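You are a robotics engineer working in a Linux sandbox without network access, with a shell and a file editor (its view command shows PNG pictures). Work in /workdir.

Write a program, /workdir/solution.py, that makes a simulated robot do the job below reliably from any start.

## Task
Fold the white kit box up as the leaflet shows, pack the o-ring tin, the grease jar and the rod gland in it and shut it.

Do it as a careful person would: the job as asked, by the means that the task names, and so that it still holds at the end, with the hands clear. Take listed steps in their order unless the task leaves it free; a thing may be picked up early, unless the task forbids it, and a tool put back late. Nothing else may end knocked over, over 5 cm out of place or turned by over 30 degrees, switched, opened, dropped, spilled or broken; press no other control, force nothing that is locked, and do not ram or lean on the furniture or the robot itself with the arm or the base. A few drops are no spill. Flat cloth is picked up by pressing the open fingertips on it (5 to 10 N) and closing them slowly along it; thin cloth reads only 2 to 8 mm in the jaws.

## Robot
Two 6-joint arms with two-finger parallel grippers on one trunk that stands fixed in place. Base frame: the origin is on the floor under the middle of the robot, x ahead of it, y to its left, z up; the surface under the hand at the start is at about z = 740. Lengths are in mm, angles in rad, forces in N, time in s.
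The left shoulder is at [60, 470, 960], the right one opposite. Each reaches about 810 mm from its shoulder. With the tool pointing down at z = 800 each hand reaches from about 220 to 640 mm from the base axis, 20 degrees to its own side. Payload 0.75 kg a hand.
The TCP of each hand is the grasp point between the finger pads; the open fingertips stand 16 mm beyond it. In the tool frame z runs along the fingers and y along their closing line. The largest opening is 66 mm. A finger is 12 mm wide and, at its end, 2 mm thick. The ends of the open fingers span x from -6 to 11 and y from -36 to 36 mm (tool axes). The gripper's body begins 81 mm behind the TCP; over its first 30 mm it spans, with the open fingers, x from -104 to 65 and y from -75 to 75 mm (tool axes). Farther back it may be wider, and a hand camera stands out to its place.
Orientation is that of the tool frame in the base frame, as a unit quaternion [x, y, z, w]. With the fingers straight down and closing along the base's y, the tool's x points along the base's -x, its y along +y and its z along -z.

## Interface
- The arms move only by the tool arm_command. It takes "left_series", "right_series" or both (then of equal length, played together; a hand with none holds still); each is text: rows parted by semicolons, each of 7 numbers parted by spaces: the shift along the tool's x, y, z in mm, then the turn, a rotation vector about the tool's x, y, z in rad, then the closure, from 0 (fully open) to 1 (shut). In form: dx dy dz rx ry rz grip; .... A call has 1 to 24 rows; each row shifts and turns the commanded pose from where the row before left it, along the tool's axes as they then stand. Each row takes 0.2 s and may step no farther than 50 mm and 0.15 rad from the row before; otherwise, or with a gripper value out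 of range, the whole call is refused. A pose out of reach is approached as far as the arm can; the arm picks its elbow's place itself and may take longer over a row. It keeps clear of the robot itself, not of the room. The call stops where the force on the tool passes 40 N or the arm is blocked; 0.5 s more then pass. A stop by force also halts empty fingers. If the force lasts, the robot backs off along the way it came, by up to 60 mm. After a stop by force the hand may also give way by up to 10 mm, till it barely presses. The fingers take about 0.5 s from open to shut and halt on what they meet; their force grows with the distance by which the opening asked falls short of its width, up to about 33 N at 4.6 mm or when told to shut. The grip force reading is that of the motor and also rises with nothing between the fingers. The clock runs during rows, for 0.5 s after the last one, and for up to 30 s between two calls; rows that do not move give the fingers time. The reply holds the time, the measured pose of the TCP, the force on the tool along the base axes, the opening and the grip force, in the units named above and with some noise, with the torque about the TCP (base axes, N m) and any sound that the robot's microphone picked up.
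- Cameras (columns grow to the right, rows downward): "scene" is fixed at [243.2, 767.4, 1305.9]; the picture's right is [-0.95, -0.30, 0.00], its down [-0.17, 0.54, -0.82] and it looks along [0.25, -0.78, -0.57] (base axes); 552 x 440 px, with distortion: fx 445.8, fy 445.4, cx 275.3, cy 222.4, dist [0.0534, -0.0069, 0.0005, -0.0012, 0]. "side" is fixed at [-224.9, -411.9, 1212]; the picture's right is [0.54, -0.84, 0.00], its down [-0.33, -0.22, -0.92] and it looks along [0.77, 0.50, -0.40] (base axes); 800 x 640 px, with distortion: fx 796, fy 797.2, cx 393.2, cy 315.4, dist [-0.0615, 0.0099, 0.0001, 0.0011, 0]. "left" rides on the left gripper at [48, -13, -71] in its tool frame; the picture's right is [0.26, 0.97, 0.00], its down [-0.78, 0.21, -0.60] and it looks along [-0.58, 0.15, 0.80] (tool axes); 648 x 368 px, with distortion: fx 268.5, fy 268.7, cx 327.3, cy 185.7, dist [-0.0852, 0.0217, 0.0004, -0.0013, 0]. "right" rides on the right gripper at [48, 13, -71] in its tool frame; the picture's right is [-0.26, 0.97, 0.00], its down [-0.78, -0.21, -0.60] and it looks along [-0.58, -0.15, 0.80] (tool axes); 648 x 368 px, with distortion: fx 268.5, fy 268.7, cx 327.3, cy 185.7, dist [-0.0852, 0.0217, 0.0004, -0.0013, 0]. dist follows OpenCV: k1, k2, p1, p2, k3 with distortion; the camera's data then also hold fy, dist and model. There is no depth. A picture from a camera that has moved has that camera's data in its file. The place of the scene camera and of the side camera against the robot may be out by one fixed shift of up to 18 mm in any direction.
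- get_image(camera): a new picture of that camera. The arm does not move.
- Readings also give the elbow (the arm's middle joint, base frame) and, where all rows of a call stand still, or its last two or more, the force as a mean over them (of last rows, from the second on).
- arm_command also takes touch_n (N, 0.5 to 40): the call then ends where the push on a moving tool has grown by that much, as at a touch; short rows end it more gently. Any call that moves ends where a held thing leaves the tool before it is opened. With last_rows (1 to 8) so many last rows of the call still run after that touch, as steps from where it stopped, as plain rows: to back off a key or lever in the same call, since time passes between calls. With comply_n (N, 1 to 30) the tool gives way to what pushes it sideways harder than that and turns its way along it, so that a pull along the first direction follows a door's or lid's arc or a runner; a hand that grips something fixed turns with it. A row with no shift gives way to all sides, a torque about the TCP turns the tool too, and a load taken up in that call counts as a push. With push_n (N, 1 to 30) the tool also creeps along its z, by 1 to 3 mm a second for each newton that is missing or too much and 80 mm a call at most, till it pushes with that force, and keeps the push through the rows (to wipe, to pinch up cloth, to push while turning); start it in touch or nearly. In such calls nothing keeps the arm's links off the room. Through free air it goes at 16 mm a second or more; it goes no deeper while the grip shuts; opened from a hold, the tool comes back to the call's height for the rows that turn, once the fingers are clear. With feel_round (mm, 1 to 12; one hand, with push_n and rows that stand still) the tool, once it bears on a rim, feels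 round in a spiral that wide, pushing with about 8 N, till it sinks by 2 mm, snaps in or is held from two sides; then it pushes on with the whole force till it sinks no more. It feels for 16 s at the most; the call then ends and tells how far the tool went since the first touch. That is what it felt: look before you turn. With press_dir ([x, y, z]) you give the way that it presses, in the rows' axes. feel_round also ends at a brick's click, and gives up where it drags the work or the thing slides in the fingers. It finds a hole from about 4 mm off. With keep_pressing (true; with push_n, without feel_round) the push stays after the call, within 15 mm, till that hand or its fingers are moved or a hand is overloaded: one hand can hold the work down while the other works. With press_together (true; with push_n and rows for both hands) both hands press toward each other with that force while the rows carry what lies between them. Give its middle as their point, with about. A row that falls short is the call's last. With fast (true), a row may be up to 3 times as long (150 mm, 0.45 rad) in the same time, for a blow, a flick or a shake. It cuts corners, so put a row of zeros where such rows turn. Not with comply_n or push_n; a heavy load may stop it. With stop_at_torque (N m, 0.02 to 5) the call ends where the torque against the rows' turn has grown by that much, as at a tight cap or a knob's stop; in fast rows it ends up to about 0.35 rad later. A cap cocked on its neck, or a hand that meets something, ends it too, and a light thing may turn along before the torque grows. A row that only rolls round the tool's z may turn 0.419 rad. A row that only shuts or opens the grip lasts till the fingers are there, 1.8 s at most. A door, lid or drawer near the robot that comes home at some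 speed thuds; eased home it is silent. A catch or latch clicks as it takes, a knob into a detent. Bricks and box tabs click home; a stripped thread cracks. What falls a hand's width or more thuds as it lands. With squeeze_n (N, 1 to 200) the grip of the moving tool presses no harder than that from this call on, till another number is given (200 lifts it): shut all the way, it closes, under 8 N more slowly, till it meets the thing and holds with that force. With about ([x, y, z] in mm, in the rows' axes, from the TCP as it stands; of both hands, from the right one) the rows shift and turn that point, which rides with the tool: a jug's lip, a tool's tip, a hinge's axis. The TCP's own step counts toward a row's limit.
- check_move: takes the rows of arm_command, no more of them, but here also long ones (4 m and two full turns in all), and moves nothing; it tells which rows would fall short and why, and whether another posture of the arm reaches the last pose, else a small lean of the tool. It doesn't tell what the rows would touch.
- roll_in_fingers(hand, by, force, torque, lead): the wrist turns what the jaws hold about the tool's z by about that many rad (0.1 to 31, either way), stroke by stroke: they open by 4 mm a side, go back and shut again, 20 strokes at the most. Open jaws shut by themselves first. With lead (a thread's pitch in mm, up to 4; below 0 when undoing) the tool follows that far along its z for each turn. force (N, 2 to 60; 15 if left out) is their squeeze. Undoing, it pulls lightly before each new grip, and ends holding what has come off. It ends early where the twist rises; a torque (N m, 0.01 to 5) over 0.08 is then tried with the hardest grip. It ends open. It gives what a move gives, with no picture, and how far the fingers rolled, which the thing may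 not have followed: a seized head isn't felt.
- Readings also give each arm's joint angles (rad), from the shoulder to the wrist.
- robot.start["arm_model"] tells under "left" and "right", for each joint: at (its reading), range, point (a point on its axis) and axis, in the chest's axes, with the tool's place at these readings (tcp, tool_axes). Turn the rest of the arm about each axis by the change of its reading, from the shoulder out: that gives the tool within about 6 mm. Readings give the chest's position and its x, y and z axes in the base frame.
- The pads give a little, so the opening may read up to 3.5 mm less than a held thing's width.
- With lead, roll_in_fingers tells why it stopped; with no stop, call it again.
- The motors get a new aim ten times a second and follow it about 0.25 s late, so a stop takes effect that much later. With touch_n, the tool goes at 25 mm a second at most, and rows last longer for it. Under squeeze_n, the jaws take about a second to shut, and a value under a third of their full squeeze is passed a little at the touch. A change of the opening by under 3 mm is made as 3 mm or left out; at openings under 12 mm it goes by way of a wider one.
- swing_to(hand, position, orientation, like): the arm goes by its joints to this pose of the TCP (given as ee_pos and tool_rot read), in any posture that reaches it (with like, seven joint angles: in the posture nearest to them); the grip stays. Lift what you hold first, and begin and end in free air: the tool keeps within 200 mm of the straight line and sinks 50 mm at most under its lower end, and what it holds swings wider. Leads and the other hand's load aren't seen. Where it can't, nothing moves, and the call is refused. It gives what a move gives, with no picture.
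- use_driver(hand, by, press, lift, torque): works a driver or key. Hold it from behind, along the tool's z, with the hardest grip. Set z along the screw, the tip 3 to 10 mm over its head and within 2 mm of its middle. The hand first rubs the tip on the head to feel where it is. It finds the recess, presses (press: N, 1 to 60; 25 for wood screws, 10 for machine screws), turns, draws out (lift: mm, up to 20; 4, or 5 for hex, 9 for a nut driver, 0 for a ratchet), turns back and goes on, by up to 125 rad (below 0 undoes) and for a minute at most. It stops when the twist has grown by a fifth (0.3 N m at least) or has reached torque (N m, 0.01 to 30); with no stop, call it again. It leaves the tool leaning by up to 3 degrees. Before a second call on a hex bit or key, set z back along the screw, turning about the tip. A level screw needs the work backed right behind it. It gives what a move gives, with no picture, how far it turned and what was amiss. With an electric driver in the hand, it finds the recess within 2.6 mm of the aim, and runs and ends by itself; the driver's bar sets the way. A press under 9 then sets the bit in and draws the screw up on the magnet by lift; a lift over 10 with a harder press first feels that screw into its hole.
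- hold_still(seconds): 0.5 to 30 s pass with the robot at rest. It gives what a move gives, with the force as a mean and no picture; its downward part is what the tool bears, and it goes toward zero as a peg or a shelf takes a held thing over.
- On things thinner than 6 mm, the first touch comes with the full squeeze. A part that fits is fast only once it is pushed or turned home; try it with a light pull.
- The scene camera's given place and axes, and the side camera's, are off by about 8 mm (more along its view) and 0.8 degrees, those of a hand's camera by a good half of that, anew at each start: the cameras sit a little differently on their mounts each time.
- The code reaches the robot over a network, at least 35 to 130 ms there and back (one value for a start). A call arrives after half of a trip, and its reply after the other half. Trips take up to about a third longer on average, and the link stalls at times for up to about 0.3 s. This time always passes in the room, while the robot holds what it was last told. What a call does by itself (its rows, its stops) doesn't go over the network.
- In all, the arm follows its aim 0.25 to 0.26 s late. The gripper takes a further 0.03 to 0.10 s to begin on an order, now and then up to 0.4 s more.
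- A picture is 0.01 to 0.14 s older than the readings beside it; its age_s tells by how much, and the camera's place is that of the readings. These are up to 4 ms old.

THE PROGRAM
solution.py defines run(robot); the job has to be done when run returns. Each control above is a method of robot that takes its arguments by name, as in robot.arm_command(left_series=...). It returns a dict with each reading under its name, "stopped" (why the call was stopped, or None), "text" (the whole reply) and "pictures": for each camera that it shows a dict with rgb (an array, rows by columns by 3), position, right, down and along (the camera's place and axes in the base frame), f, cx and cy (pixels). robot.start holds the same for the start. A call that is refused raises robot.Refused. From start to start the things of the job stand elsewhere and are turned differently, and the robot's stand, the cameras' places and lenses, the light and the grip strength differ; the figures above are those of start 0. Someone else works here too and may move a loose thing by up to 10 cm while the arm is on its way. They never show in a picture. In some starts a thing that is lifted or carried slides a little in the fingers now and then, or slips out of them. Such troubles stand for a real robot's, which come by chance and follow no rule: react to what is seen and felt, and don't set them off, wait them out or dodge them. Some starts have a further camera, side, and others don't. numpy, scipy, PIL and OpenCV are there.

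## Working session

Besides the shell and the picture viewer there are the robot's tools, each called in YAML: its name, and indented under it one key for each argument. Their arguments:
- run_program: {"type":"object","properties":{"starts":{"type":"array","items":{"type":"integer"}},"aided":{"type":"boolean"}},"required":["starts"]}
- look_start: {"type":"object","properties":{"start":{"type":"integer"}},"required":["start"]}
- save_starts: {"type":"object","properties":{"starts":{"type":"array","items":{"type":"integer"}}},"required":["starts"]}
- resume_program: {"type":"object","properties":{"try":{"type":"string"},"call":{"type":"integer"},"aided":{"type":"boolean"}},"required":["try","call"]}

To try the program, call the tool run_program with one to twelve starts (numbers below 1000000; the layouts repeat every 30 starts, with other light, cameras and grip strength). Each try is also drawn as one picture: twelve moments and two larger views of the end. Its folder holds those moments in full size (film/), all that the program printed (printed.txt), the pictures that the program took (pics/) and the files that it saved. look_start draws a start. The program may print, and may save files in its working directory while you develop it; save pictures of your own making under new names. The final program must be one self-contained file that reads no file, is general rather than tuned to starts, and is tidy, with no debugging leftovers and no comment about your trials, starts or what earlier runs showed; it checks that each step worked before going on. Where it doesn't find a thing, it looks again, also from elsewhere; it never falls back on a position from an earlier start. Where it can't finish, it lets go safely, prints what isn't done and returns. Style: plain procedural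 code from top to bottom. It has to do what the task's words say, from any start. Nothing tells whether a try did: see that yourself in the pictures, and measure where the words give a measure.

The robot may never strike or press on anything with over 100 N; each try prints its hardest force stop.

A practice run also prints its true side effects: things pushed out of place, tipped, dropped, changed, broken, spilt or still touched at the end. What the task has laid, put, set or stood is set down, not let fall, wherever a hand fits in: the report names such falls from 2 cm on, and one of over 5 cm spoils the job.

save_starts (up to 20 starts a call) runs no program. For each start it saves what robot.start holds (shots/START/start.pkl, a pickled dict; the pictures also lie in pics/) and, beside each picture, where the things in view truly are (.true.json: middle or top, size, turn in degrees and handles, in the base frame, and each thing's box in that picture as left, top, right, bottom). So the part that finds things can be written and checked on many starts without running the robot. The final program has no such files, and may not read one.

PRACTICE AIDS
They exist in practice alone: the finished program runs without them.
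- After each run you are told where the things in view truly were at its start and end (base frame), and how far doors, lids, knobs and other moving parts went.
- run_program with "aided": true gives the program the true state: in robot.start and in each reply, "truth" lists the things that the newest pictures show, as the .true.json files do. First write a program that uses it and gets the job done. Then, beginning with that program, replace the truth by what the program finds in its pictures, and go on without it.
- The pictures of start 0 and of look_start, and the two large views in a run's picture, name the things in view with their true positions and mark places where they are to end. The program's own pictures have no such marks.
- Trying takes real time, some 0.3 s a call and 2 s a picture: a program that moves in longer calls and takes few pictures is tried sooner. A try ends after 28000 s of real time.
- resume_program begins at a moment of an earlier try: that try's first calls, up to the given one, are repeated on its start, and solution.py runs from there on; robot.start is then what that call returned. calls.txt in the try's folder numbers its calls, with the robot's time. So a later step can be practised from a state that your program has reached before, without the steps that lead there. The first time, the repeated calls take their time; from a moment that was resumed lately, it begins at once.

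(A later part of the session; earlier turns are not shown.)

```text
truly, at the end (base frame, mm): white kit box middle [364.0, -12.0, 741.0], turned -15.0 degrees; o-ring tin middle [316.0, -10.0, 754.0], turned -175.0 degrees; white kit box inside top [365.0, -10.0, 743.0], turned -15.0 degrees; grease jar middle [373.0, -2.0, 755.0], turned -57.0 degrees; rod gland middle [414.0, -36.0, 754.0], turned 76.0 degrees; white kit box wall top middle [342.0, -92.0, 795.0], turned to 84.8 degrees (shut 90.0, open 0.0); white kit box front wall middle [341.0, -96.0, 768.0], turned to 89.5 degrees (shut 90.0, open 0.0); white kit box lid flap middle [345.0, -84.0, 773.0], turned to 87.5 degrees (shut 90.0, open 0.0); white kit box inner wall middle [343.0, -89.0, 769.0], turned to 94.4 degrees (shut 90.0, open 0.0); white kit box left front ear middle [278.0, -74.0, 768.0], turned to 89.6 degrees (shut 90.0, open 0.0); white kit box right front ear middle [407.0, -110.0, 768.0], turned to 89.6 degrees (shut 90.0, open 0.0); white kit box lid middle [366.0, -5.0, 795.0], turned to 92.2 degrees (shut 90.0, open 0.0); white kit box left lid wing middle [277.0, 16.0, 774.0], turned to 89.3 degrees (shut 90.0, open 0.0); white kit box left side middle [272.0, 14.0, 768.0], turned to 90.2 degrees (shut 90.0, open 0.0); white kit box right lid wing middle [455.0, -33.0, 774.0], turned to 88.1 degrees (shut 90.0, open 0.0); white kit box right side middle [458.0, -38.0, 768.0], turned to 89.9 degrees (shut 90.0, open 0.0)
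truly, parts that move: white kit box left side turns from 90 (shut) to 0 (open) degrees: 0 at the start, 0 to 157.8 on the way, 90.2 at the end; white kit box left front ear turns from 90 (shut) to 0 (open) degrees: -0 at the start, -66.3 to 156.9 on the way, 89.6 at the end; white kit box front wall turns from 90 (shut) to 0 (open) degrees: -0 at the start, -0.2 to 90.4 on the way, 89.5 at the end; white kit box wall top turns from 90 (shut) to 0 (open) degrees: -0 at the start, -0.3 to 97.4 on the way, 84.8 at the end; white kit box left back ear turns from 90 (shut) to 0 (open) degrees: 0 at the start, -66.3 to 156.8 on the way, 89.5 at the end; white kit box inner wall turns from 90 (shut) to 0 (open) degrees: -0 at the start, -0 to 109.3 on the way, 94.4 at the end; white kit box back wall turns from 90 (shut) to 0 (open) degrees: -0 at the start, -2.9 to 90.5 on the way, 87.6 at the end; white kit box right side turns from 90 (shut) to 0 (open) degrees: 0 at the start, 0 to 158.2 on the way, 89.9 at the end
The box is folded, packed and shut.

start 35: the program ran to its end; ended at 1159 s after 591 calls; force stops 0; side effects: none; picture: runs/089_start35/film.png
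truly, at the start (base frame, mm): white kit box middle [413.0, 46.0, 741.0], turned -23.0 degrees; o-ring tin middle [331.0, -240.0, 751.0], turned 60.0 degrees; white kit box inside top [413.0, 48.0, 743.0], turned -23.0 degrees; grease jar middle [575.0, -118.0, 752.0], turned -82.0 degrees; rod gland middle [534.0, -320.0, 751.0], turned -17.0 degrees; white kit box left side middle [300.0, 95.0, 741.0], turned to 0.0 degrees (shut 90.0, open 0.0); white kit box left back ear middle [344.0, 198.0, 741.0], turned to 0.0 degrees (shut 90.0, open 0.0); white kit box back wall middle [458.0, 150.0, 741.0], turned to -0.0 degrees (shut 90.0, open 0.0); white kit box left front ear middle [255.0, -8.0, 741.0], turned to -0.0 degrees (shut 90.0, open 0.0); white kit box front wall middle [368.0, -58.0, 741.0], turned to -0.0 degrees (shut 90.0, open 0.0); white kit box wall top middle [356.0, -85.0, 741.0], turned to -0.0 degrees (shut 90.0, open 0.0); white kit box left lid wing middle [398.0, 297.0, 741.0], turned to 0.0 degrees (shut 90.0, open 0.0); white kit box right side middle [526.0, -3.0, 741.0], turned to 0.0 degrees (shut 90.0, open 0.0); white kit box inner wall middle [344.0, -112.0, 741.0], turned to -0.0 degrees (shut 90.0, open 0.0); white kit box lid middle [500.0, 249.0, 741.0], turned to 0.0 degrees (shut 90.0, open 0.0); white kit box right back ear middle [570.0, 101.0, 741.0], turned to 0.0 degrees (shut 90.0, open 0.0)
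truly, at the end (base frame, mm): white kit box middle [369.0, -17.0, 741.0], turned -15.0 degrees; o-ring tin middle [319.0, -13.0, 754.0], turned 5.0 degrees; white kit box inside top [369.0, -15.0, 743.0], turned -15.0 degrees; grease jar middle [377.0, -5.0, 755.0], turned -93.0 degrees; rod gland middle [416.0, -39.0, 754.0], turned -50.0 degrees; white kit box wall top middle [347.0, -97.0, 795.0], turned to 87.5 degrees (shut 90.0, open 0.0); white kit box lid flap middle [349.0, -89.0, 775.0], turned to 88.2 degrees (shut 90.0, open 0.0); white kit box front wall middle [346.0, -100.0, 768.0], turned to 89.5 degrees (shut 90.0, open 0.0); white kit box inner wall middle [348.0, -94.0, 769.0], turned to 91.7 degrees (shut 90.0, open 0.0); white kit box left front ear middle [282.0, -80.0, 768.0], turned to 89.6 degrees (shut 90.0, open 0.0); white kit box right front ear middle [412.0, -115.0, 768.0], turned to 89.6 degrees (shut 90.0, open 0.0); white kit box lid middle [371.0, -10.0, 796.0], turned to 91.4 degrees (shut 90.0, open 0.0); white kit box left lid wing middle [281.0, 11.0, 775.0], turned to 89.2 degrees (shut 90.0, open 0.0); white kit box left side middle [275.0, 8.0, 768.0], turned to 89.9 degrees (shut 90.0, open 0.0); white kit box right lid wing middle [459.0, -37.0, 775.0], turned to 88.0 degrees (shut 90.0, open 0.0); white kit box right side middle [462.0, -42.0, 768.0], turned to 89.8 degrees (shut 90.0, open 0.0)
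truly, parts that move: white kit box left side turns from 90 (shut) to 0 (open) degrees: 0 at the start, 0 to 159.6 on the way, 89.9 at the end; white kit box left back ear turns from 90 (shut) to 0 (open) degrees: 0 at the start, -73.7 to 156.7 on the way, 89.5 at the end; white kit box back wall turns from 90 (shut) to 0 (open) degrees: -0 at the start, -2.4 to 90.5 on the way, 87.5 at the end; white kit box left front ear turns from 90 (shut) to 0 (open) degrees: -0 at the start, -73.7 to 156.9 on the way, 89.6 at the end; white kit box front wall turns from 90 (shut) to 0 (open) degrees: -0 at the start, -0.2 to 90.5 on the way, 89.5 at the end; white kit box wall top turns from 90 (shut) to 0 (open) degrees: -0 at the start, -0.4 to 97.7 on the way, 87.5 at the end; white kit box left lid wing turns from 90 (shut) to 0 (open) degrees: 0 at the start, 0 to 152.8 on the way, 89.2 at the end; white kit box right side turns from 90 (shut) to 0 (open) degrees: 0 at the start, 0 to 158.3 on the way, 89.8 at the end
The box is folded, packed and shut.

start 36: the program ran to its end; ended at 1188 s after 584 calls; force stops 0; side effects: none; picture: runs/089_start36/film.png
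truly, at the start (base frame, mm): white kit box middle [455.0, 185.0, 741.0], turned 11.0 degrees; o-ring tin middle [289.0, -164.0, 751.0], turned -85.0 degrees; white kit box inside top [455.0, 186.0, 743.0], turned 11.0 degrees; grease jar middle [384.0, -243.0, 752.0], turned 120.0 degrees; rod gland middle [501.0, -144.0, 751.0], turned 26.0 degrees; white kit box left front ear middle [355.0, 52.0, 741.0], turned to -0.0 degrees (shut 90.0, open 0.0); white kit box inner wall middle [487.0, 15.0, 741.0], turned to -0.0 degrees (shut 90.0, open 0.0); white kit box left side middle [334.0, 162.0, 741.0], turned to 0.0 degrees (shut 90.0, open 0.0); white kit box wall top middle [482.0, 44.0, 741.0], turned to -0.0 degrees (shut 90.0, open 0.0); white kit box front wall middle [476.0, 73.0, 741.0], turned to -0.0 degrees (shut 90.0, open 0.0); white kit box left back ear middle [314.0, 273.0, 741.0], turned to 0.0 degrees (shut 90.0, open 0.0); white kit box back wall middle [434.0, 296.0, 741.0], turned to -0.0 degrees (shut 90.0, open 0.0); white kit box right front ear middle [597.0, 97.0, 741.0], turned to -0.0 degrees (shut 90.0, open 0.0); white kit box left lid wing middle [303.0, 385.0, 741.0], turned to 0.0 degrees (shut 90.0, open 0.0)
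truly, at the end (base frame, mm): white kit box middle [363.0, -11.0, 741.0], turned -15.0 degrees; o-ring tin middle [313.0, -9.0, 754.0], turned -145.0 degrees; white kit box inside top [364.0, -10.0, 743.0], turned -15.0 degrees; grease jar middle [370.0, 0.0, 755.0], turned 71.0 degrees; rod gland middle [412.0, -35.0, 754.0], turned -25.0 degrees; white kit box wall top middle [342.0, -92.0, 795.0], turned to 85.7 degrees (shut 90.0, open 0.0); white kit box front wall middle [341.0, -95.0, 768.0], turned to 89.5 degrees (shut 90.0, open 0.0); white kit box lid flap middle [344.0, -84.0, 773.0], turned to 87.6 degrees (shut 90.0, open 0.0); white kit box inner wall middle [343.0, -89.0, 769.0], turned to 93.5 degrees (shut 90.0, open 0.0); white kit box left front ear middle [277.0, -75.0, 768.0], turned to 89.6 degrees (shut 90.0, open 0.0); white kit box right front ear middle [407.0, -109.0, 768.0], turned to 89.6 degrees (shut 90.0, open 0.0); white kit box lid middle [365.0, -4.0, 795.0], turned to 92.1 degrees (shut 90.0, open 0.0); white kit box left lid wing middle [275.0, 15.0, 774.0], turned to 89.8 degrees (shut 90.0, open 0.0); white kit box left side middle [270.0, 13.0, 768.0], turned to 90.1 degrees (shut 90.0, open 0.0); white kit box right lid wing middle [454.0, -31.0, 774.0], turned to 88.2 degrees (shut 90.0, open 0.0); white kit box right side middle [457.0, -36.0, 768.0], turned to 90.1 degrees (shut 90.0, open 0.0)
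truly, parts that move: white kit box left front ear turns from 90 (shut) to 0 (open) degrees: -0 at the start, -70.9 to 156.7 on the way, 89.6 at the end; white kit box inner wall turns from 90 (shut) to 0 (open) degrees: -0 at the start, -0 to 109.6 on the way, 93.5 at the end; white kit box left side turns from 90 (shut) to 0 (open) degrees: 0 at the start, 0 to 158.8 on the way, 90.1 at the end; white kit box wall top turns from 90 (shut) to 0 (open) degrees: -0 at the start, -0.4 to 97.5 on the way, 85.7 at the end; white kit box front wall turns from 90 (shut) to 0 (open) degrees: -0 at the start, -0 to 90.5 on the way, 89.5 at the end; white kit box left back ear turns from 90 (shut) to 0 (open) degrees: 0 at the start, -70.9 to 156.9 on the way, 89.5 at the end; white kit box back wall turns from 90 (shut) to 0 (open) degrees: -0 at the start, -2.4 to 90.5 on the way, 87.6 at the end; white kit box right front ear turns from 90 (shut) to 0 (open) degrees: -0 at the start, -72.2 to 156 on the way, 89.6 at the end
making room for the blank: the jaws missed the o-ring tin; trying again
The box is folded, packed and shut.

start 38: the program ran to its end; ended at 1126 s after 571 calls; force stops 0; side effects: none; picture: runs/089_start38/film.png
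truly, at the start (base frame, mm): white kit box middle [415.0, 178.0, 741.0], turned -48.0 degrees; o-ring tin middle [472.0, -109.0, 751.0], turned 42.0 degrees; white kit box inside top [416.0, 179.0, 743.0], turned -48.0 degrees; grease jar middle [559.0, -280.0, 752.0], turned 83.0 degrees; rod gland middle [349.0, -245.0, 751.0], turned 161.0 degrees; white kit box front wall middle [331.0, 102.0, 741.0], turned to -0.0 degrees (shut 90.0, open 0.0); white kit box wall top middle [309.0, 82.0, 741.0], turned to -0.0 degrees (shut 90.0, open 0.0); white kit box inner wall middle [287.0, 62.0, 741.0], turned to -0.0 degrees (shut 90.0, open 0.0); white kit box left front ear middle [249.0, 194.0, 741.0], turned to -0.0 degrees (shut 90.0, open 0.0); white kit box left side middle [332.0, 269.0, 741.0], turned to 0.0 degrees (shut 90.0, open 0.0); white kit box right front ear middle [414.0, 11.0, 741.0], turned to -0.0 degrees (shut 90.0, open 0.0); white kit box right side middle [498.0, 87.0, 741.0], turned to 0.0 degrees (shut 90.0, open 0.0); white kit box back wall middle [499.0, 254.0, 741.0], turned to -0.0 degrees (shut 90.0, open 0.0); white kit box left back ear middle [416.0, 345.0, 741.0], turned to 0.0 degrees (shut 90.0, open 0.0); white kit box right back ear middle [581.0, 162.0, 741.0], turned to 0.0 degrees (shut 90.0, open 0.0); white kit box lid middle [579.0, 327.0, 741.0], turned to 0.0 degrees (shut 90.0, open 0.0)
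truly, at the end (base frame, mm): white kit box middle [373.0, -11.0, 741.0], turned -15.0 degrees; o-ring tin middle [324.0, -8.0, 754.0], turned -15.0 degrees; white kit box inside top [373.0, -9.0, 743.0], turned -15.0 degrees; grease jar middle [382.0, -1.0, 755.0], turned 47.0 degrees; rod gland middle [423.0, -34.0, 754.0], turned 107.0 degrees; white kit box wall top middle [351.0, -91.0, 795.0], turned to 85.0 degrees (shut 90.0, open 0.0); white kit box front wall middle [350.0, -95.0, 768.0], turned to 89.5 degrees (shut 90.0, open 0.0); white kit box lid flap middle [353.0, -83.0, 772.0], turned to 87.2 degrees (shut 90.0, open 0.0); white kit box inner wall middle [352.0, -88.0, 769.0], turned to 94.2 degrees (shut 90.0, open 0.0); white kit box left front ear middle [286.0, -74.0, 768.0], turned to 89.6 degrees (shut 90.0, open 0.0); white kit box right front ear middle [416.0, -109.0, 768.0], turned to 89.6 degrees (shut 90.0, open 0.0); white kit box lid middle [375.0, -4.0, 794.0], turned to 92.6 degrees (shut 90.0, open 0.0); white kit box left lid wing middle [285.0, 17.0, 774.0], turned to 89.2 degrees (shut 90.0, open 0.0); white kit box left side middle [280.0, 14.0, 768.0], turned to 90.0 degrees (shut 90.0, open 0.0); white kit box right lid wing middle [463.0, -31.0, 774.0], turned to 88.1 degrees (shut 90.0, open 0.0); white kit box right side middle [466.0, -36.0, 768.0], turned to 89.8 degrees (shut 90.0, open 0.0)
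truly, parts that move: white kit box front wall turns from 90 (shut) to 0 (open) degrees: -0 at the start, -0.2 to 90.5 on the way, 89.5 at the end; white kit box wall top turns from 90 (shut) to 0 (open) degrees: -0 at the start, -0.3 to 98.3 on the way, 85 at the end; white kit box inner wall turns from 90 (shut) to 0 (open) degrees: -0 at the start, -0 to 109.4 on the way, 94.2 at the end; white kit box left front ear turns from 90 (shut) to 0 (open) degrees: -0 at the start, -71.6 to 156.5 on the way, 89.6 at the end; white kit box left side turns from 90 (shut) to 0 (open) degrees: 0 at the start, 0 to 159 on the way, 90 at the end; white kit box right front ear turns from 90 (shut) to 0 (open) degrees: -0 at the start, -65.9 to 156.2 on the way, 89.6 at the end; white kit box right side turns from 90 (shut) to 0 (open) degrees: 0 at the start, 0 to 157.3 on the way, 89.8 at the end; white kit box back wall turns from 90 (shut) to 0 (open) degrees: -0 at the start, -3.5 to 90.5 on the way, 87.6 at the end
The box is folded, packed and shut.

start 39: the program ran to its end; ended at 1144 s after 585 calls; force stops 0; side effects: none; picture: runs/089_start39/film.png
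truly, at the start (base frame, mm): white kit box middle [426.0, 88.0, 741.0], turned 15.0 degrees; o-ring tin middle [428.0, -270.0, 751.0], turned 169.0 degrees; white kit box inside top [426.0, 89.0, 743.0], turned 15.0 degrees; grease jar middle [597.0, -193.0, 752.0], turned -136.0 degrees; rod gland middle [559.0, -109.0, 751.0], turned -141.0 degrees; white kit box left side middle [307.0, 56.0, 741.0], turned to 0.0 degrees (shut 90.0, open 0.0); white kit box inner wall middle [471.0, -79.0, 741.0], turned to -0.0 degrees (shut 90.0, open 0.0); white kit box left front ear middle [337.0, -53.0, 741.0], turned to -0.0 degrees (shut 90.0, open 0.0); white kit box left back ear middle [278.0, 165.0, 741.0], turned to 0.0 degrees (shut 90.0, open 0.0); white kit box wall top middle [463.0, -50.0, 741.0], turned to -0.0 degrees (shut 90.0, open 0.0); white kit box front wall middle [456.0, -22.0, 741.0], turned to -0.0 degrees (shut 90.0, open 0.0); white kit box back wall middle [397.0, 197.0, 741.0], turned to -0.0 degrees (shut 90.0, open 0.0); white kit box left lid wing middle [259.0, 276.0, 741.0], turned to 0.0 degrees (shut 90.0, open 0.0); white kit box lid middle [369.0, 302.0, 741.0], turned to 0.0 degrees (shut 90.0, open 0.0); white kit box right side middle [545.0, 120.0, 741.0], turned to 0.0 degrees (shut 90.0, open 0.0); white kit box right front ear middle [574.0, 11.0, 741.0], turned to -0.0 degrees (shut 90.0, open 0.0)
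truly, at the end (base frame, mm): white kit box middle [367.0, -8.0, 741.0], turned -16.0 degrees; o-ring tin middle [316.0, -5.0, 754.0], turned 125.0 degrees; white kit box inside top [367.0, -6.0, 743.0], turned -16.0 degrees; grease jar middle [374.0, 4.0, 755.0], turned -177.0 degrees; rod gland middle [414.0, -32.0, 754.0], turned 166.0 degrees; white kit box wall top middle [344.0, -88.0, 795.0], turned to 85.3 degrees (shut 90.0, open 0.0); white kit box front wall middle [344.0, -92.0, 768.0], turned to 89.5 degrees (shut 90.0, open 0.0); white kit box lid flap middle [347.0, -80.0, 772.0], turned to 87.3 degrees (shut 90.0, open 0.0); white kit box inner wall middle [345.0, -85.0, 769.0], turned to 93.9 degrees (shut 90.0, open 0.0); white kit box left front ear middle [280.0, -70.0, 768.0], turned to 89.6 degrees (shut 90.0, open 0.0); white kit box right front ear middle [409.0, -106.0, 768.0], turned to 89.6 degrees (shut 90.0, open 0.0); white kit box lid middle [369.0, -1.0, 794.0], turned to 92.4 degrees (shut 90.0, open 0.0); white kit box left lid wing middle [279.0, 20.0, 774.0], turned to 89.4 degrees (shut 90.0, open 0.0); white kit box left side middle [274.0, 18.0, 768.0], turned to 89.7 degrees (shut 90.0, open 0.0); white kit box right lid wing middle [457.0, -29.0, 774.0], turned to 88.1 degrees (shut 90.0, open 0.0); white kit box right side middle [460.0, -34.0, 768.0], turned to 89.7 degrees (shut 90.0, open 0.0)
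truly, parts that move: white kit box left side turns from 90 (shut) to 0 (open) degrees: 0 at the start, 0 to 158.8 on the way, 89.7 at the end; white kit box inner wall turns from 90 (shut) to 0 (open) degrees: -0 at the start, -0 to 106.7 on the way, 93.9 at the end; white kit box left front ear turns from 90 (shut) to 0 (open) degrees: -0 at the start, -70.9 to 156.7 on the way, 89.6 at the end; white kit box left back ear turns from 90 (shut) to 0 (open) degrees: 0 at the start, -70.8 to 156.9 on the way, 89.5 at the end; white kit box wall top turns from 90 (shut) to 0 (open) degrees: -0 at the start, -0.4 to 98 on the way, 85.3 at the end; white kit box front wall turns from 90 (shut) to 0 (open) degrees: -0 at the start, -0.3 to 90.5 on the way, 89.5 at the end; white kit box back wall turns from 90 (shut) to 0 (open) degrees: -0 at the start, -2.1 to 90.5 on the way, 87.6 at the end; white kit box left lid wing turns from 90 (shut) to 0 (open) degrees: 0 at the start, 0 to 153.3 on the way, 89.4 at the end
The box is folded, packed and shut.

start 40: the program ran to its end; ended at 1192 s after 598 calls; force stops 0; side effects: none; picture: runs/089_start40/film.png
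truly, at the start (base frame, mm): white kit box middle [455.0, 169.0, 741.0], turned -21.0 degrees; o-ring tin middle [439.0, -183.0, 751.0], turned 9.0 degrees; white kit box inside top [456.0, 171.0, 743.0], turned -21.0 degrees; grease jar middle [534.0, -103.0, 752.0], turned -73.0 degrees; rod gland middle [518.0, -231.0, 751.0], turned -58.0 degrees; white kit box inner wall middle [393.0, 8.0, 741.0], turned to -0.0 degrees (shut 90.0, open 0.0); white kit box wall top middle [404.0, 36.0, 741.0], turned to -0.0 degrees (shut 90.0, open 0.0); white kit box left front ear middle [300.0, 108.0, 741.0], turned to -0.0 degrees (shut 90.0, open 0.0); white kit box left side middle [340.0, 214.0, 741.0], turned to 0.0 degrees (shut 90.0, open 0.0); white kit box front wall middle [414.0, 64.0, 741.0], turned to -0.0 degrees (shut 90.0, open 0.0); white kit box left back ear middle [381.0, 319.0, 741.0], turned to 0.0 degrees (shut 90.0, open 0.0); white kit box right front ear middle [529.0, 20.0, 741.0], turned to -0.0 degrees (shut 90.0, open 0.0); white kit box back wall middle [496.0, 275.0, 741.0], turned to -0.0 degrees (shut 90.0, open 0.0); white kit box right side middle [570.0, 125.0, 741.0], turned to 0.0 degrees (shut 90.0, open 0.0); white kit box left lid wing middle [430.0, 419.0, 741.0], turned to 0.0 degrees (shut 90.0, open 0.0); white kit box right back ear middle [610.0, 230.0, 741.0], turned to 0.0 degrees (shut 90.0, open 0.0)
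truly, at the end (base frame, mm): white kit box middle [361.0, -18.0, 741.0], turned -16.0 degrees; o-ring tin middle [311.0, -14.0, 754.0], turned -33.0 degrees; white kit box inside top [361.0, -16.0, 743.0], turned -16.0 degrees; grease jar middle [371.0, -8.0, 755.0], turned -127.0 degrees; rod gland middle [409.0, -42.0, 754.0], turned -100.0 degrees; white kit box wall top middle [338.0, -98.0, 795.0], turned to 84.9 degrees (shut 90.0, open 0.0); white kit box front wall middle [337.0, -101.0, 768.0], turned to 89.5 degrees (shut 90.0, open 0.0); white kit box lid flap middle [340.0, -90.0, 773.0], turned to 87.4 degrees (shut 90.0, open 0.0); white kit box inner wall middle [339.0, -94.0, 769.0], turned to 94.3 degrees (shut 90.0, open 0.0); white kit box left front ear middle [273.0, -79.0, 768.0], turned to 89.6 degrees (shut 90.0, open 0.0); white kit box right front ear middle [402.0, -116.0, 768.0], turned to 89.6 degrees (shut 90.0, open 0.0); white kit box lid middle [363.0, -11.0, 795.0], turned to 92.3 degrees (shut 90.0, open 0.0); white kit box left lid wing middle [273.0, 11.0, 774.0], turned to 89.4 degrees (shut 90.0, open 0.0); white kit box left side middle [268.0, 9.0, 768.0], turned to 89.6 degrees (shut 90.0, open 0.0); white kit box right lid wing middle [451.0, -40.0, 774.0], turned to 88.0 degrees (shut 90.0, open 0.0); white kit box right side middle [453.0, -44.0, 768.0], turned to 89.6 degrees (shut 90.0, open 0.0)
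truly, parts that move: white kit box inner wall turns from 90 (shut) to 0 (open) degrees: -0 at the start, -0 to 108.3 on the way, 94.3 at the end; white kit box wall top turns from 90 (shut) to 0 (open) degrees: -0 at the start, -0.4 to 97.5 on the way, 84.9 at the end; white kit box left front ear turns from 90 (shut) to 0 (open) degrees: -0 at the start, -72.3 to 156.1 on the way, 89.6 at the end; white kit box left side turns from 90 (shut) to 0 (open) degrees: 0 at the start, 0 to 159.2 on the way, 89.6 at the end; white kit box front wall turns from 90 (shut) to 0 (open) degrees: -0 at the start, -0.3 to 90.5 on the way, 89.5 at the end; white kit box left back ear turns from 90 (shut) to 0 (open) degrees: 0 at the start, -72.3 to 155.8 on the way, 89.5 at the end; white kit box right front ear turns from 90 (shut) to 0 (open) degrees: -0 at the start, -72.8 to 156.3 on the way, 89.6 at the end; white kit box back wall turns from 90 (shut) to 0 (open) degrees: -0 at the start, -2 to 90.5 on the way, 87.6 at the end
making room for the blank: the jaws missed the rod gland; trying again
The box is folded, packed and shut.

start 41: the program ran to its end; ended at 1129 s after 561 calls; force stops 1, the hardest at 40 N; side effects: none; picture: runs/089_start41/film.png
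truly, at the start (base frame, mm): white kit box middle [411.0, 10.0, 741.0], turned 0.0 degrees; o-ring tin middle [415.0, -220.0, 751.0], turned -117.0 degrees; white kit box inside top [411.0, 11.0, 743.0], turned 0.0 degrees; grease jar middle [394.0, -332.0, 752.0], turned 31.0 degrees; rod gland middle [535.0, -248.0, 751.0], turned -79.0 degrees; white kit box left side middle [288.0, 9.0, 741.0], turned to 0.0 degrees (shut 90.0, open 0.0); white kit box left back ear middle [287.0, 121.0, 741.0], turned to 0.0 degrees (shut 90.0, open 0.0); white kit box left front ear middle [289.0, -104.0, 741.0], turned to -0.0 degrees (shut 90.0, open 0.0); white kit box inner wall middle [413.0, -163.0, 741.0], turned to -0.0 degrees (shut 90.0, open 0.0); white kit box back wall middle [410.0, 123.0, 741.0], turned to -0.0 degrees (shut 90.0, open 0.0); white kit box front wall middle [412.0, -104.0, 741.0], turned to -0.0 degrees (shut 90.0, open 0.0); white kit box wall top middle [412.0, -134.0, 741.0], turned to -0.0 degrees (shut 90.0, open 0.0); white kit box left lid wing middle [297.0, 233.0, 741.0], turned to 0.0 degrees (shut 90.0, open 0.0); white kit box lid middle [409.0, 231.0, 741.0], turned to 0.0 degrees (shut 90.0, open 0.0); white kit box right side middle [534.0, 11.0, 741.0], turned to 0.0 degrees (shut 90.0, open 0.0); white kit box right front ear middle [535.0, -102.0, 741.0], turned to -0.0 degrees (shut 90.0, open 0.0)
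truly, at the end (base frame, mm): white kit box middle [364.0, -12.0, 741.0], turned -16.0 degrees; o-ring tin middle [315.0, -6.0, 754.0], turned -128.0 degrees; white kit box inside top [365.0, -11.0, 743.0], turned -16.0 degrees; grease jar middle [373.0, 1.0, 755.0], turned -7.0 degrees; rod gland middle [412.0, -36.0, 754.0], turned -120.0 degrees; white kit box wall top middle [342.0, -93.0, 795.0], turned to 85.2 degrees (shut 90.0, open 0.0); white kit box front wall middle [341.0, -96.0, 768.0], turned to 89.5 degrees (shut 90.0, open 0.0); white kit box lid flap middle [344.0, -85.0, 772.0], turned to 87.3 degrees (shut 90.0, open 0.0); white kit box inner wall middle [343.0, -89.0, 769.0], turned to 94.0 degrees (shut 90.0, open 0.0); white kit box left front ear middle [277.0, -74.0, 768.0], turned to 89.6 degrees (shut 90.0, open 0.0); white kit box right front ear middle [406.0, -111.0, 768.0], turned to 89.6 degrees (shut 90.0, open 0.0); white kit box lid middle [366.0, -5.0, 794.0], turned to 92.4 degrees (shut 90.0, open 0.0); white kit box left lid wing middle [277.0, 17.0, 774.0], turned to 89.3 degrees (shut 90.0, open 0.0); white kit box left side middle [271.0, 14.0, 768.0], turned to 89.7 degrees (shut 90.0, open 0.0); white kit box right lid wing middle [455.0, -34.0, 774.0], turned to 88.1 degrees (shut 90.0, open 0.0); white kit box right side middle [457.0, -39.0, 768.0], turned to 89.9 degrees (shut 90.0, open 0.0)
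truly, parts that move: white kit box left side turns from 90 (shut) to 0 (open) degrees: 0 at the start, 0 to 151.5 on the way, 89.7 at the end; white kit box left back ear turns from 90 (shut) to 0 (open) degrees: 0 at the start, -45.9 to 157.1 on the way, 89.5 at the end; white kit box left front ear turns from 90 (shut) to 0 (open) degrees: -0 at the start, -45.9 to 156.5 on the way, 89.6 at the end; white kit box inner wall turns from 90 (shut) to 0 (open) degrees: -0 at the start, -0 to 108.1 on the way, 94 at the end; white kit box back wall turns from 90 (shut) to 0 (open) degrees: -0 at the start, -2.2 to 90.5 on the way, 87.6 at the end; white kit box front wall turns from 90 (shut) to 0 (open) degrees: -0 at the start, -0.4 to 90.5 on the way, 89.5 at the end; white kit box wall top turns from 90 (shut) to 0 (open) degrees: -0 at the start, -0.4 to 97.9 on the way, 85.2 at the end; white kit box left lid wing turns from 90 (shut) to 0 (open) degrees: 0 at the start, 0 to 153.1 on the way, 89.3 at the end
folding up the left side: stopped in row 11 (right hand): the force on the tool passed its limit at 40 N (the readings are from after the stop); the commanded pose is now the measured one; trying again
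The box is folded, packed and shut.

start 42: the program ran to its end; ended at 1109 s after 581 calls; force stops 0; side effects: none; picture: runs/089_start42/film.png
truly, at the start (base frame, mm): white kit box middle [435.0, 21.0, 741.0], turned -9.0 degrees; o-ring tin middle [310.0, -276.0, 751.0], turned 56.0 degrees; white kit box inside top [435.0, 23.0, 743.0], turned -9.0 degrees; grease jar middle [302.0, -192.0, 752.0], turned 94.0 degrees; rod gland middle [549.0, -233.0, 751.0], turned 180.0 degrees; white kit box left side middle [313.0, 40.0, 741.0], turned to 0.0 degrees (shut 90.0, open 0.0); white kit box left back ear middle [331.0, 151.0, 741.0], turned to 0.0 degrees (shut 90.0, open 0.0); white kit box left front ear middle [296.0, -71.0, 741.0], turned to -0.0 degrees (shut 90.0, open 0.0); white kit box back wall middle [453.0, 133.0, 741.0], turned to -0.0 degrees (shut 90.0, open 0.0); white kit box front wall middle [417.0, -91.0, 741.0], turned to -0.0 degrees (shut 90.0, open 0.0); white kit box wall top middle [413.0, -120.0, 741.0], turned to -0.0 degrees (shut 90.0, open 0.0); white kit box inner wall middle [408.0, -149.0, 741.0], turned to -0.0 degrees (shut 90.0, open 0.0); white kit box right side middle [557.0, 2.0, 741.0], turned to 0.0 degrees (shut 90.0, open 0.0); white kit box left lid wing middle [359.0, 261.0, 741.0], turned to 0.0 degrees (shut 90.0, open 0.0); white kit box lid middle [470.0, 240.0, 741.0], turned to 0.0 degrees (shut 90.0, open 0.0); white kit box right back ear middle [574.0, 113.0, 741.0], turned to 0.0 degrees (shut 90.0, open 0.0)
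truly, at the end (base frame, mm): white kit box middle [369.0, -10.0, 741.0], turned -15.0 degrees; o-ring tin middle [318.0, -5.0, 754.0], turned 4.0 degrees; white kit box inside top [369.0, -9.0, 743.0], turned -15.0 degrees; grease jar middle [375.0, 2.0, 755.0], turned 30.0 degrees; rod gland middle [415.0, -33.0, 754.0], turned 140.0 degrees; white kit box wall top middle [347.0, -91.0, 795.0], turned to 85.7 degrees (shut 90.0, open 0.0); white kit box front wall middle [346.0, -94.0, 768.0], turned to 89.5 degrees (shut 90.0, open 0.0); white kit box lid flap middle [349.0, -83.0, 772.0], turned to 87.2 degrees (shut 90.0, open 0.0); white kit box inner wall middle [348.0, -87.0, 769.0], turned to 93.5 degrees (shut 90.0, open 0.0); white kit box left front ear middle [282.0, -73.0, 768.0], turned to 89.6 degrees (shut 90.0, open 0.0); white kit box right front ear middle [412.0, -108.0, 768.0], turned to 89.6 degrees (shut 90.0, open 0.0); white kit box lid middle [371.0, -3.0, 794.0], turned to 92.6 degrees (shut 90.0, open 0.0); white kit box left lid wing middle [281.0, 18.0, 774.0], turned to 88.8 degrees (shut 90.0, open 0.0); white kit box left side middle [276.0, 15.0, 768.0], turned to 89.9 degrees (shut 90.0, open 0.0); white kit box right lid wing middle [459.0, -31.0, 774.0], turned to 88.1 degrees (shut 90.0, open 0.0); white kit box right side middle [462.0, -36.0, 768.0], turned to 89.9 degrees (shut 90.0, open 0.0)
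truly, parts that move: white kit box left side turns from 90 (shut) to 0 (open) degrees: 0 at the start, 0 to 159.1 on the way, 89.9 at the end; white kit box left back ear turns from 90 (shut) to 0 (open) degrees: 0 at the start, -71.9 to 156.9 on the way, 89.5 at the end; white kit box left front ear turns from 90 (shut) to 0 (open) degrees: -0 at the start, -72 to 156.2 on the way, 89.6 at the end; white kit box back wall turns from 90 (shut) to 0 (open) degrees: -0 at the start, -1.7 to 90.5 on the way, 87.6 at the end; white kit box front wall turns from 90 (shut) to 0 (open) degrees: -0 at the start, -0.1 to 90.5 on the way, 89.5 at the end; white kit box wall top turns from 90 (shut) to 0 (open) degrees: -0 at the start, -0.3 to 98.1 on the way, 85.7 at the end; white kit box inner wall turns from 90 (shut) to 0 (open) degrees: -0 at the start, -0 to 108.5 on the way, 93.5 at the end; white kit box right side turns from 90 (shut) to 0 (open) degrees: 0 at the start, 0 to 158.7 on the way, 89.9 at the end
The box is folded, packed and shut.

start 44: the program ran to its end; ended at 1188 s after 592 calls; force stops 0; side effects: none; picture: runs/089_start44/film.png
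truly, at the start (base frame, mm): white kit box middle [394.0, 176.0, 741.0], turned 2.0 degrees; o-ring tin middle [342.0, -240.0, 751.0], turned -35.0 degrees; white kit box inside top [394.0, 178.0, 743.0], turned 2.0 degrees; grease jar middle [422.0, -163.0, 752.0], turned 94.0 degrees; rod gland middle [517.0, -145.0, 751.0], turned 100.0 degrees; white kit box back wall middle [390.0, 289.0, 741.0], turned to -0.0 degrees (shut 90.0, open 0.0); white kit box right side middle [517.0, 180.0, 741.0], turned to 0.0 degrees (shut 90.0, open 0.0); white kit box left side middle [271.0, 173.0, 741.0], turned to 0.0 degrees (shut 90.0, open 0.0); white kit box right back ear middle [513.0, 292.0, 741.0], turned to 0.0 degrees (shut 90.0, open 0.0); white kit box front wall middle [397.0, 63.0, 741.0], turned to -0.0 degrees (shut 90.0, open 0.0); white kit box left back ear middle [267.0, 285.0, 741.0], turned to 0.0 degrees (shut 90.0, open 0.0); white kit box wall top middle [398.0, 33.0, 741.0], turned to -0.0 degrees (shut 90.0, open 0.0); white kit box lid middle [387.0, 397.0, 741.0], turned to 0.0 degrees (shut 90.0, open 0.0); white kit box right front ear middle [520.0, 67.0, 741.0], turned to -0.0 degrees (shut 90.0, open 0.0); white kit box left front ear middle [274.0, 60.0, 741.0], turned to -0.0 degrees (shut 90.0, open 0.0); white kit box inner wall middle [399.0, 4.0, 741.0], turned to -0.0 degrees (shut 90.0, open 0.0)
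truly, at the end (base frame, mm): white kit box middle [366.0, -15.0, 741.0], turned -15.0 degrees; o-ring tin middle [317.0, -10.0, 754.0], turned -39.0 degrees; white kit box inside top [367.0, -13.0, 743.0], turned -15.0 degrees; grease jar middle [375.0, -4.0, 755.0], turned 38.0 degrees; rod gland middle [413.0, -38.0, 754.0], turned 50.0 degrees; white kit box wall top middle [344.0, -95.0, 795.0], turned to 86.0 degrees (shut 90.0, open 0.0); white kit box front wall middle [343.0, -98.0, 768.0], turned to 89.5 degrees (shut 90.0, open 0.0); white kit box lid flap middle [346.0, -87.0, 773.0], turned to 87.4 degrees (shut 90.0, open 0.0); white kit box inner wall middle [345.0, -91.0, 769.0], turned to 93.2 degrees (shut 90.0, open 0.0); white kit box left front ear middle [279.0, -77.0, 768.0], turned to 89.6 degrees (shut 90.0, open 0.0); white kit box right front ear middle [409.0, -113.0, 768.0], turned to 89.6 degrees (shut 90.0, open 0.0); white kit box lid middle [368.0, -8.0, 795.0], turned to 92.3 degrees (shut 90.0, open 0.0); white kit box left lid wing middle [279.0, 13.0, 774.0], turned to 89.8 degrees (shut 90.0, open 0.0); white kit box left side middle [273.0, 11.0, 768.0], turned to 89.6 degrees (shut 90.0, open 0.0); white kit box right lid wing middle [456.0, -36.0, 774.0], turned to 88.7 degrees (shut 90.0, open 0.0); white kit box right side middle [459.0, -40.0, 768.0], turned to 90.2 degrees (shut 90.0, open 0.0)
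truly, parts that move: white kit box back wall turns from 90 (shut) to 0 (open) degrees: -0 at the start, -3.5 to 90.5 on the way, 87.6 at the end; white kit box right side turns from 90 (shut) to 0 (open) degrees: 0 at the start, 0 to 158.6 on the way, 90.2 at the end; white kit box left side turns from 90 (shut) to 0 (open) degrees: 0 at the start, 0 to 156.2 on the way, 89.6 at the end; white kit box right back ear turns from 90 (shut) to 0 (open) degrees: 0 at the start, -66 to 156.4 on the way, 89.6 at the end; white kit box front wall turns from 90 (shut) to 0 (open) degrees: -0 at the start, -0.8 to 90.5 on the way, 89.5 at the end; white kit box left back ear turns from 90 (shut) to 0 (open) degrees: 0 at the start, -61.2 to 156.8 on the way, 89.5 at the end; white kit box wall top turns from 90 (shut) to 0 (open) degrees: -0 at the start, -0.4 to 97.7 on the way, 86 at the end; white kit box lid turns from 90 (shut) to 0 (open) degrees: 0 at the start, -9.7 to 94.3 on the way, 92.3 at the end
The box is folded, packed and shut.

start 45: the program ran to its end; ended at 1138 s after 559 calls; force stops 0; side effects: none; picture: runs/089_start45/film.png
truly, at the start (base frame, mm): white kit box middle [351.0, 105.0, 741.0], turned 29.0 degrees; o-ring tin middle [443.0, -368.0, 751.0], turned -131.0 degrees; white kit box inside top [350.0, 107.0, 743.0], turned 29.0 degrees; grease jar middle [341.0, -176.0, 752.0], turned 49.0 degrees; rod gland middle [437.0, -235.0, 751.0], turned -72.0 degrees; white kit box front wall middle [406.0, 6.0, 741.0], turned to -0.0 degrees (shut 90.0, open 0.0); white kit box wall top middle [420.0, -20.0, 741.0], turned to -0.0 degrees (shut 90.0, open 0.0); white kit box left side middle [243.0, 46.0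, 741.0], turned to 0.0 degrees (shut 90.0, open 0.0); white kit box left front ear middle [298.0, -53.0, 741.0], turned to -0.0 degrees (shut 90.0, open 0.0); white kit box inner wall middle [434.0, -46.0, 741.0], turned to -0.0 degrees (shut 90.0, open 0.0); white kit box right side middle [459.0, 165.0, 741.0], turned to -0.0 degrees (shut 90.0, open 0.0); white kit box right front ear middle [513.0, 66.0, 741.0], turned to -0.0 degrees (shut 90.0, open 0.0); white kit box back wall middle [296.0, 204.0, 741.0], turned to -0.0 degrees (shut 90.0, open 0.0); white kit box left back ear middle [189.0, 144.0, 741.0], turned to 0.0 degrees (shut 90.0, open 0.0); white kit box right back ear middle [404.0, 263.0, 741.0], turned to 0.0 degrees (shut 90.0, open 0.0); white kit box lid middle [244.0, 299.0, 741.0], turned to -0.0 degrees (shut 90.0, open 0.0)
truly, at the end (base frame, mm): white kit box middle [359.0, -13.0, 741.0], turned -15.0 degrees; o-ring tin middle [311.0, -10.0, 754.0], turned -161.0 degrees; white kit box inside top [360.0, -12.0, 743.0], turned -15.0 degrees; grease jar middle [365.0, 0.0, 755.0], turned -2.0 degrees; rod gland middle [407.0, -35.0, 754.0], turned -118.0 degrees; white kit box wall top middle [337.0, -94.0, 795.0], turned to 84.6 degrees (shut 90.0, open 0.0); white kit box front wall middle [336.0, -97.0, 768.0], turned to 89.5 degrees (shut 90.0, open 0.0); white kit box lid flap middle [339.0, -86.0, 773.0], turned to 87.5 degrees (shut 90.0, open 0.0); white kit box inner wall middle [338.0, -90.0, 769.0], turned to 94.6 degrees (shut 90.0, open 0.0); white kit box left front ear middle [272.0, -76.0, 768.0], turned to 89.6 degrees (shut 90.0, open 0.0); white kit box right front ear middle [402.0, -111.0, 768.0], turned to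 89.6 degrees (shut 90.0, open 0.0); white kit box lid middle [361.0, -6.0, 795.0], turned to 92.2 degrees (shut 90.0, open 0.0); white kit box left lid wing middle [271.0, 15.0, 774.0], turned to 89.3 degrees (shut 90.0, open 0.0); white kit box left side middle [266.0, 13.0, 768.0], turned to 89.8 degrees (shut 90.0, open 0.0); white kit box right lid wing middle [450.0, -34.0, 774.0], turned to 88.1 degrees (shut 90.0, open 0.0); white kit box right side middle [452.0, -39.0, 768.0], turned to 89.9 degrees (shut 90.0, open 0.0)
truly, parts that move: white kit box front wall turns from 90 (shut) to 0 (open) degrees: -0 at the start, -0.4 to 90.5 on the way, 89.5 at the end; white kit box wall top turns from 90 (shut) to 0 (open) degrees: -0 at the start, -0.4 to 97.6 on the way, 84.6 at the end; white kit box left side turns from 90 (shut) to 0 (open) degrees: 0 at the start, 0 to 158.6 on the way, 89.8 at the end; white kit box left front ear turns from 90 (shut) to 0 (open) degrees: -0 at the start, -69.9 to 156.4 on the way, 89.6 at the end; white kit box inner wall turns from 90 (shut) to 0 (open) degrees: -0 at the start, -0 to 110.2 on the way, 94.6 at the end; white kit box right side turns from 90 (shut) to 0 (open) degrees: -0 at the start, -0 to 158.6 on the way, 89.9 at the end; white kit box right front ear turns from 90 (shut) to 0 (open) degrees: -0 at the start, -70.5 to 156.3 on the way, 89.6 at the end; white kit box back wall turns from 90 (shut) to 0 (open) degrees: -0 at the start, -2.4 to 90.5 on the way, 87.6 at the end
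The box is folded, packed and shut.
```

```bash
cd /workdir; for s in 33 36 40 41; do grep -E -B4 -A1 'print.*again' runs/089_start$s/log.txt | cut -c1-175 | sed 's/the force on the tool passed.*//'; echo; done; grep -h '>>' runs/089_*/log.txt | grep -v "click, click" | cut -c1-100; grep -h 'look' runs/089_*/log.txt | grep -E 'q0\.[0-7]|q0.8[0-3]' | cut -c1-150
```

```text
#62 * items o0.84(529,-261)e-2,1 g0.95(367,-264)e3,-1 r0.78(636,-135)e-1,1
#63     pick_up/look_down_on/travel r t=96 at [ 174.6 -266.8  100.6] err [ 0.4  0.4 -0.3] F [-16.2, -9.6, 2.5] op 65.6 d 556
#64 * items r0.89(636,-135)e-1,1
#65     park/pick_up/move r t=99 at [ 191.6 -260.3   19.8] err [ 0.7 -0.4 -0.5] F [-20.8, -12.4, 6.6] op 65.6 d 571
#66 * print making room for the blank: the jaws missed the rod gland; trying again
#67     clear_the_way/let_go r t=102 at [ 192.7 -259.8   19.7] err [-0.  -0.1 -0.5] F [-21.9, -12.3, 6.3] op 0.0 d 573
--
#100     slide_blank/hold_down l t=158 at [  1.6 198.6  18.2] err [-0.6  0.3 -0.6] F [1.0, -2.2, 18.3] op 0.0 d 367
#101 >> ['stopped in row 6 (left hand): 
#101     slide_blank r t=160 at [ -57.4 -192.3   21.9] err [0. 0. 0.] F [-9.1, -12.4, 2.1] op 0.0 d 484
#101     slide_blank l t=160 at [ 26.  172.4  18.4] err [0. 0. 0.] F [9.9, -6.6, -0.1] op 0.3 d 400
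#101 * print sliding the blank into reach: stopped in row 6 (left hand): 
#102     fold_tray/let_go l t=161 at [ 26.  172.5  18.4] err [-0.1  0.1 -0. ] F [3.8, -2.7, -0.8] op 0.2 d 400
--
#160     lever_up/come_down/travel r t=263 at [-124.3  -70.5  121. ] err [0.3 0.9 1. ] F [-7.5, -11.0, 2.4] op 65.8 d 438
#162     lever_up/come_down/move r t=265 at [-125.7  -72.    34.1] err [-1.1 -0.7  1. ] F [1.7, 3.3, 5.1] op 65.8 d 430
#163 >> ['stopped in row 8 (left hand): 
#163     lever_up/take_edge l t=267 at [-126.3   73.    21. ] err [0. 0. 0.] F [4.6, -3.5, 1.9] op 65.9 d 371
#163 * print folding up the left side: stopped in row 8 (left hand): 
#164     fold_tray/let_go l t=268 at [-126.3   73.    21. ] err [-0. -0.  0.] F [4.3, -3.6, -0.2] op 65.9 d 371

#28 * items o0.95(290,-165)e1,-1 g0.95(385,-245)e1,-2 r0.84(501,-147)e0,-3
#29     pick_up/look_down_on/travel r t=43 at [-240.6 -323.7  107. ] err [ 0.6  0.7 -0.5] F [-1.0, -1.4, 3.9] op 65.9 d 346
#30 * items o0.92(289,-165)e0,-1
#31     park/pick_up/move r t=46 at [-227.2 -311.1   21.2] err [-0.3  0.1  0.9] F [2.9, 2.4, 5.7] op 65.9 d 355
#32 * print making room for the blank: the jaws missed the o-ring tin; trying again
#33     clear_the_way/let_go r t=48 at [-229.1 -311.9   19.3] err [-0.2 -0.2 -0.1] F [4.3, 2.4, 2.6] op 0.0 d 353

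#28 * items o0.89(443,-180)e4,3 g0.73(536,-99)e2,4 r0.80(523,-226)e5,5
#29     pick_up/look_down_on/travel r t=43 at [ 187.1 -368.   105. ] err [-1.2  0.1 -2.5] F [-15.1, -7.7, 2.6] op 65.9 d 484
#30 * items r0.88(522,-224)e4,7
#31     park/pick_up/move r t=45 at [ 199.3 -353.3   18.2] err [-0.9 -1.1 -2.1] F [2.7, 0.0, 5.0] op 65.9 d 497
#32 * print making room for the blank: the jaws missed the rod gland; trying again
#33     clear_the_way/let_go r t=48 at [ 198.2 -354.4   15. ] err [-0.7 -1.  -2.3] F [2.0, 1.3, 3.8] op 0.0 d 496

#102     raise_side/lever_up/lever l t=169 at [-112.5   73.5   22.5] err [-0.8 -1.6 -0.9] F [-9.8, 2.5, 19.7] op 65.0 d 402
#102 * lever left 65.0 8.1
#103 >> ['stopped in row 11 (right hand): 
#103     lever_up/take_edge r t=172 at [-123.3  -71.9   19.6] err [0. 0. 0.] F [4.4, 2.5, 0.7] op 65.6 d 435
#103 * print folding up the left side: stopped in row 11 (right hand): 
#104     fold_tray/let_go l t=173 at [-112.4   67.2   26.7] err [-0.3 -6.5  3.8] F [-0.3, 0.6, -6.0] op 55.2 d 402

#101 >> ['stopped in row 6 (left hand): the force on the tool passed its limit at 40 N (the readings
#163 >> ['stopped in row 8 (left hand): the force on the tool passed its limit at 40 N (the readings
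#387 >> ['stopped in row 11 (right hand): the held thing left the tool; the commanded pose is now th
#103 >> ['stopped in row 11 (right hand): the force on the tool passed its limit at 40 N (the readin
```

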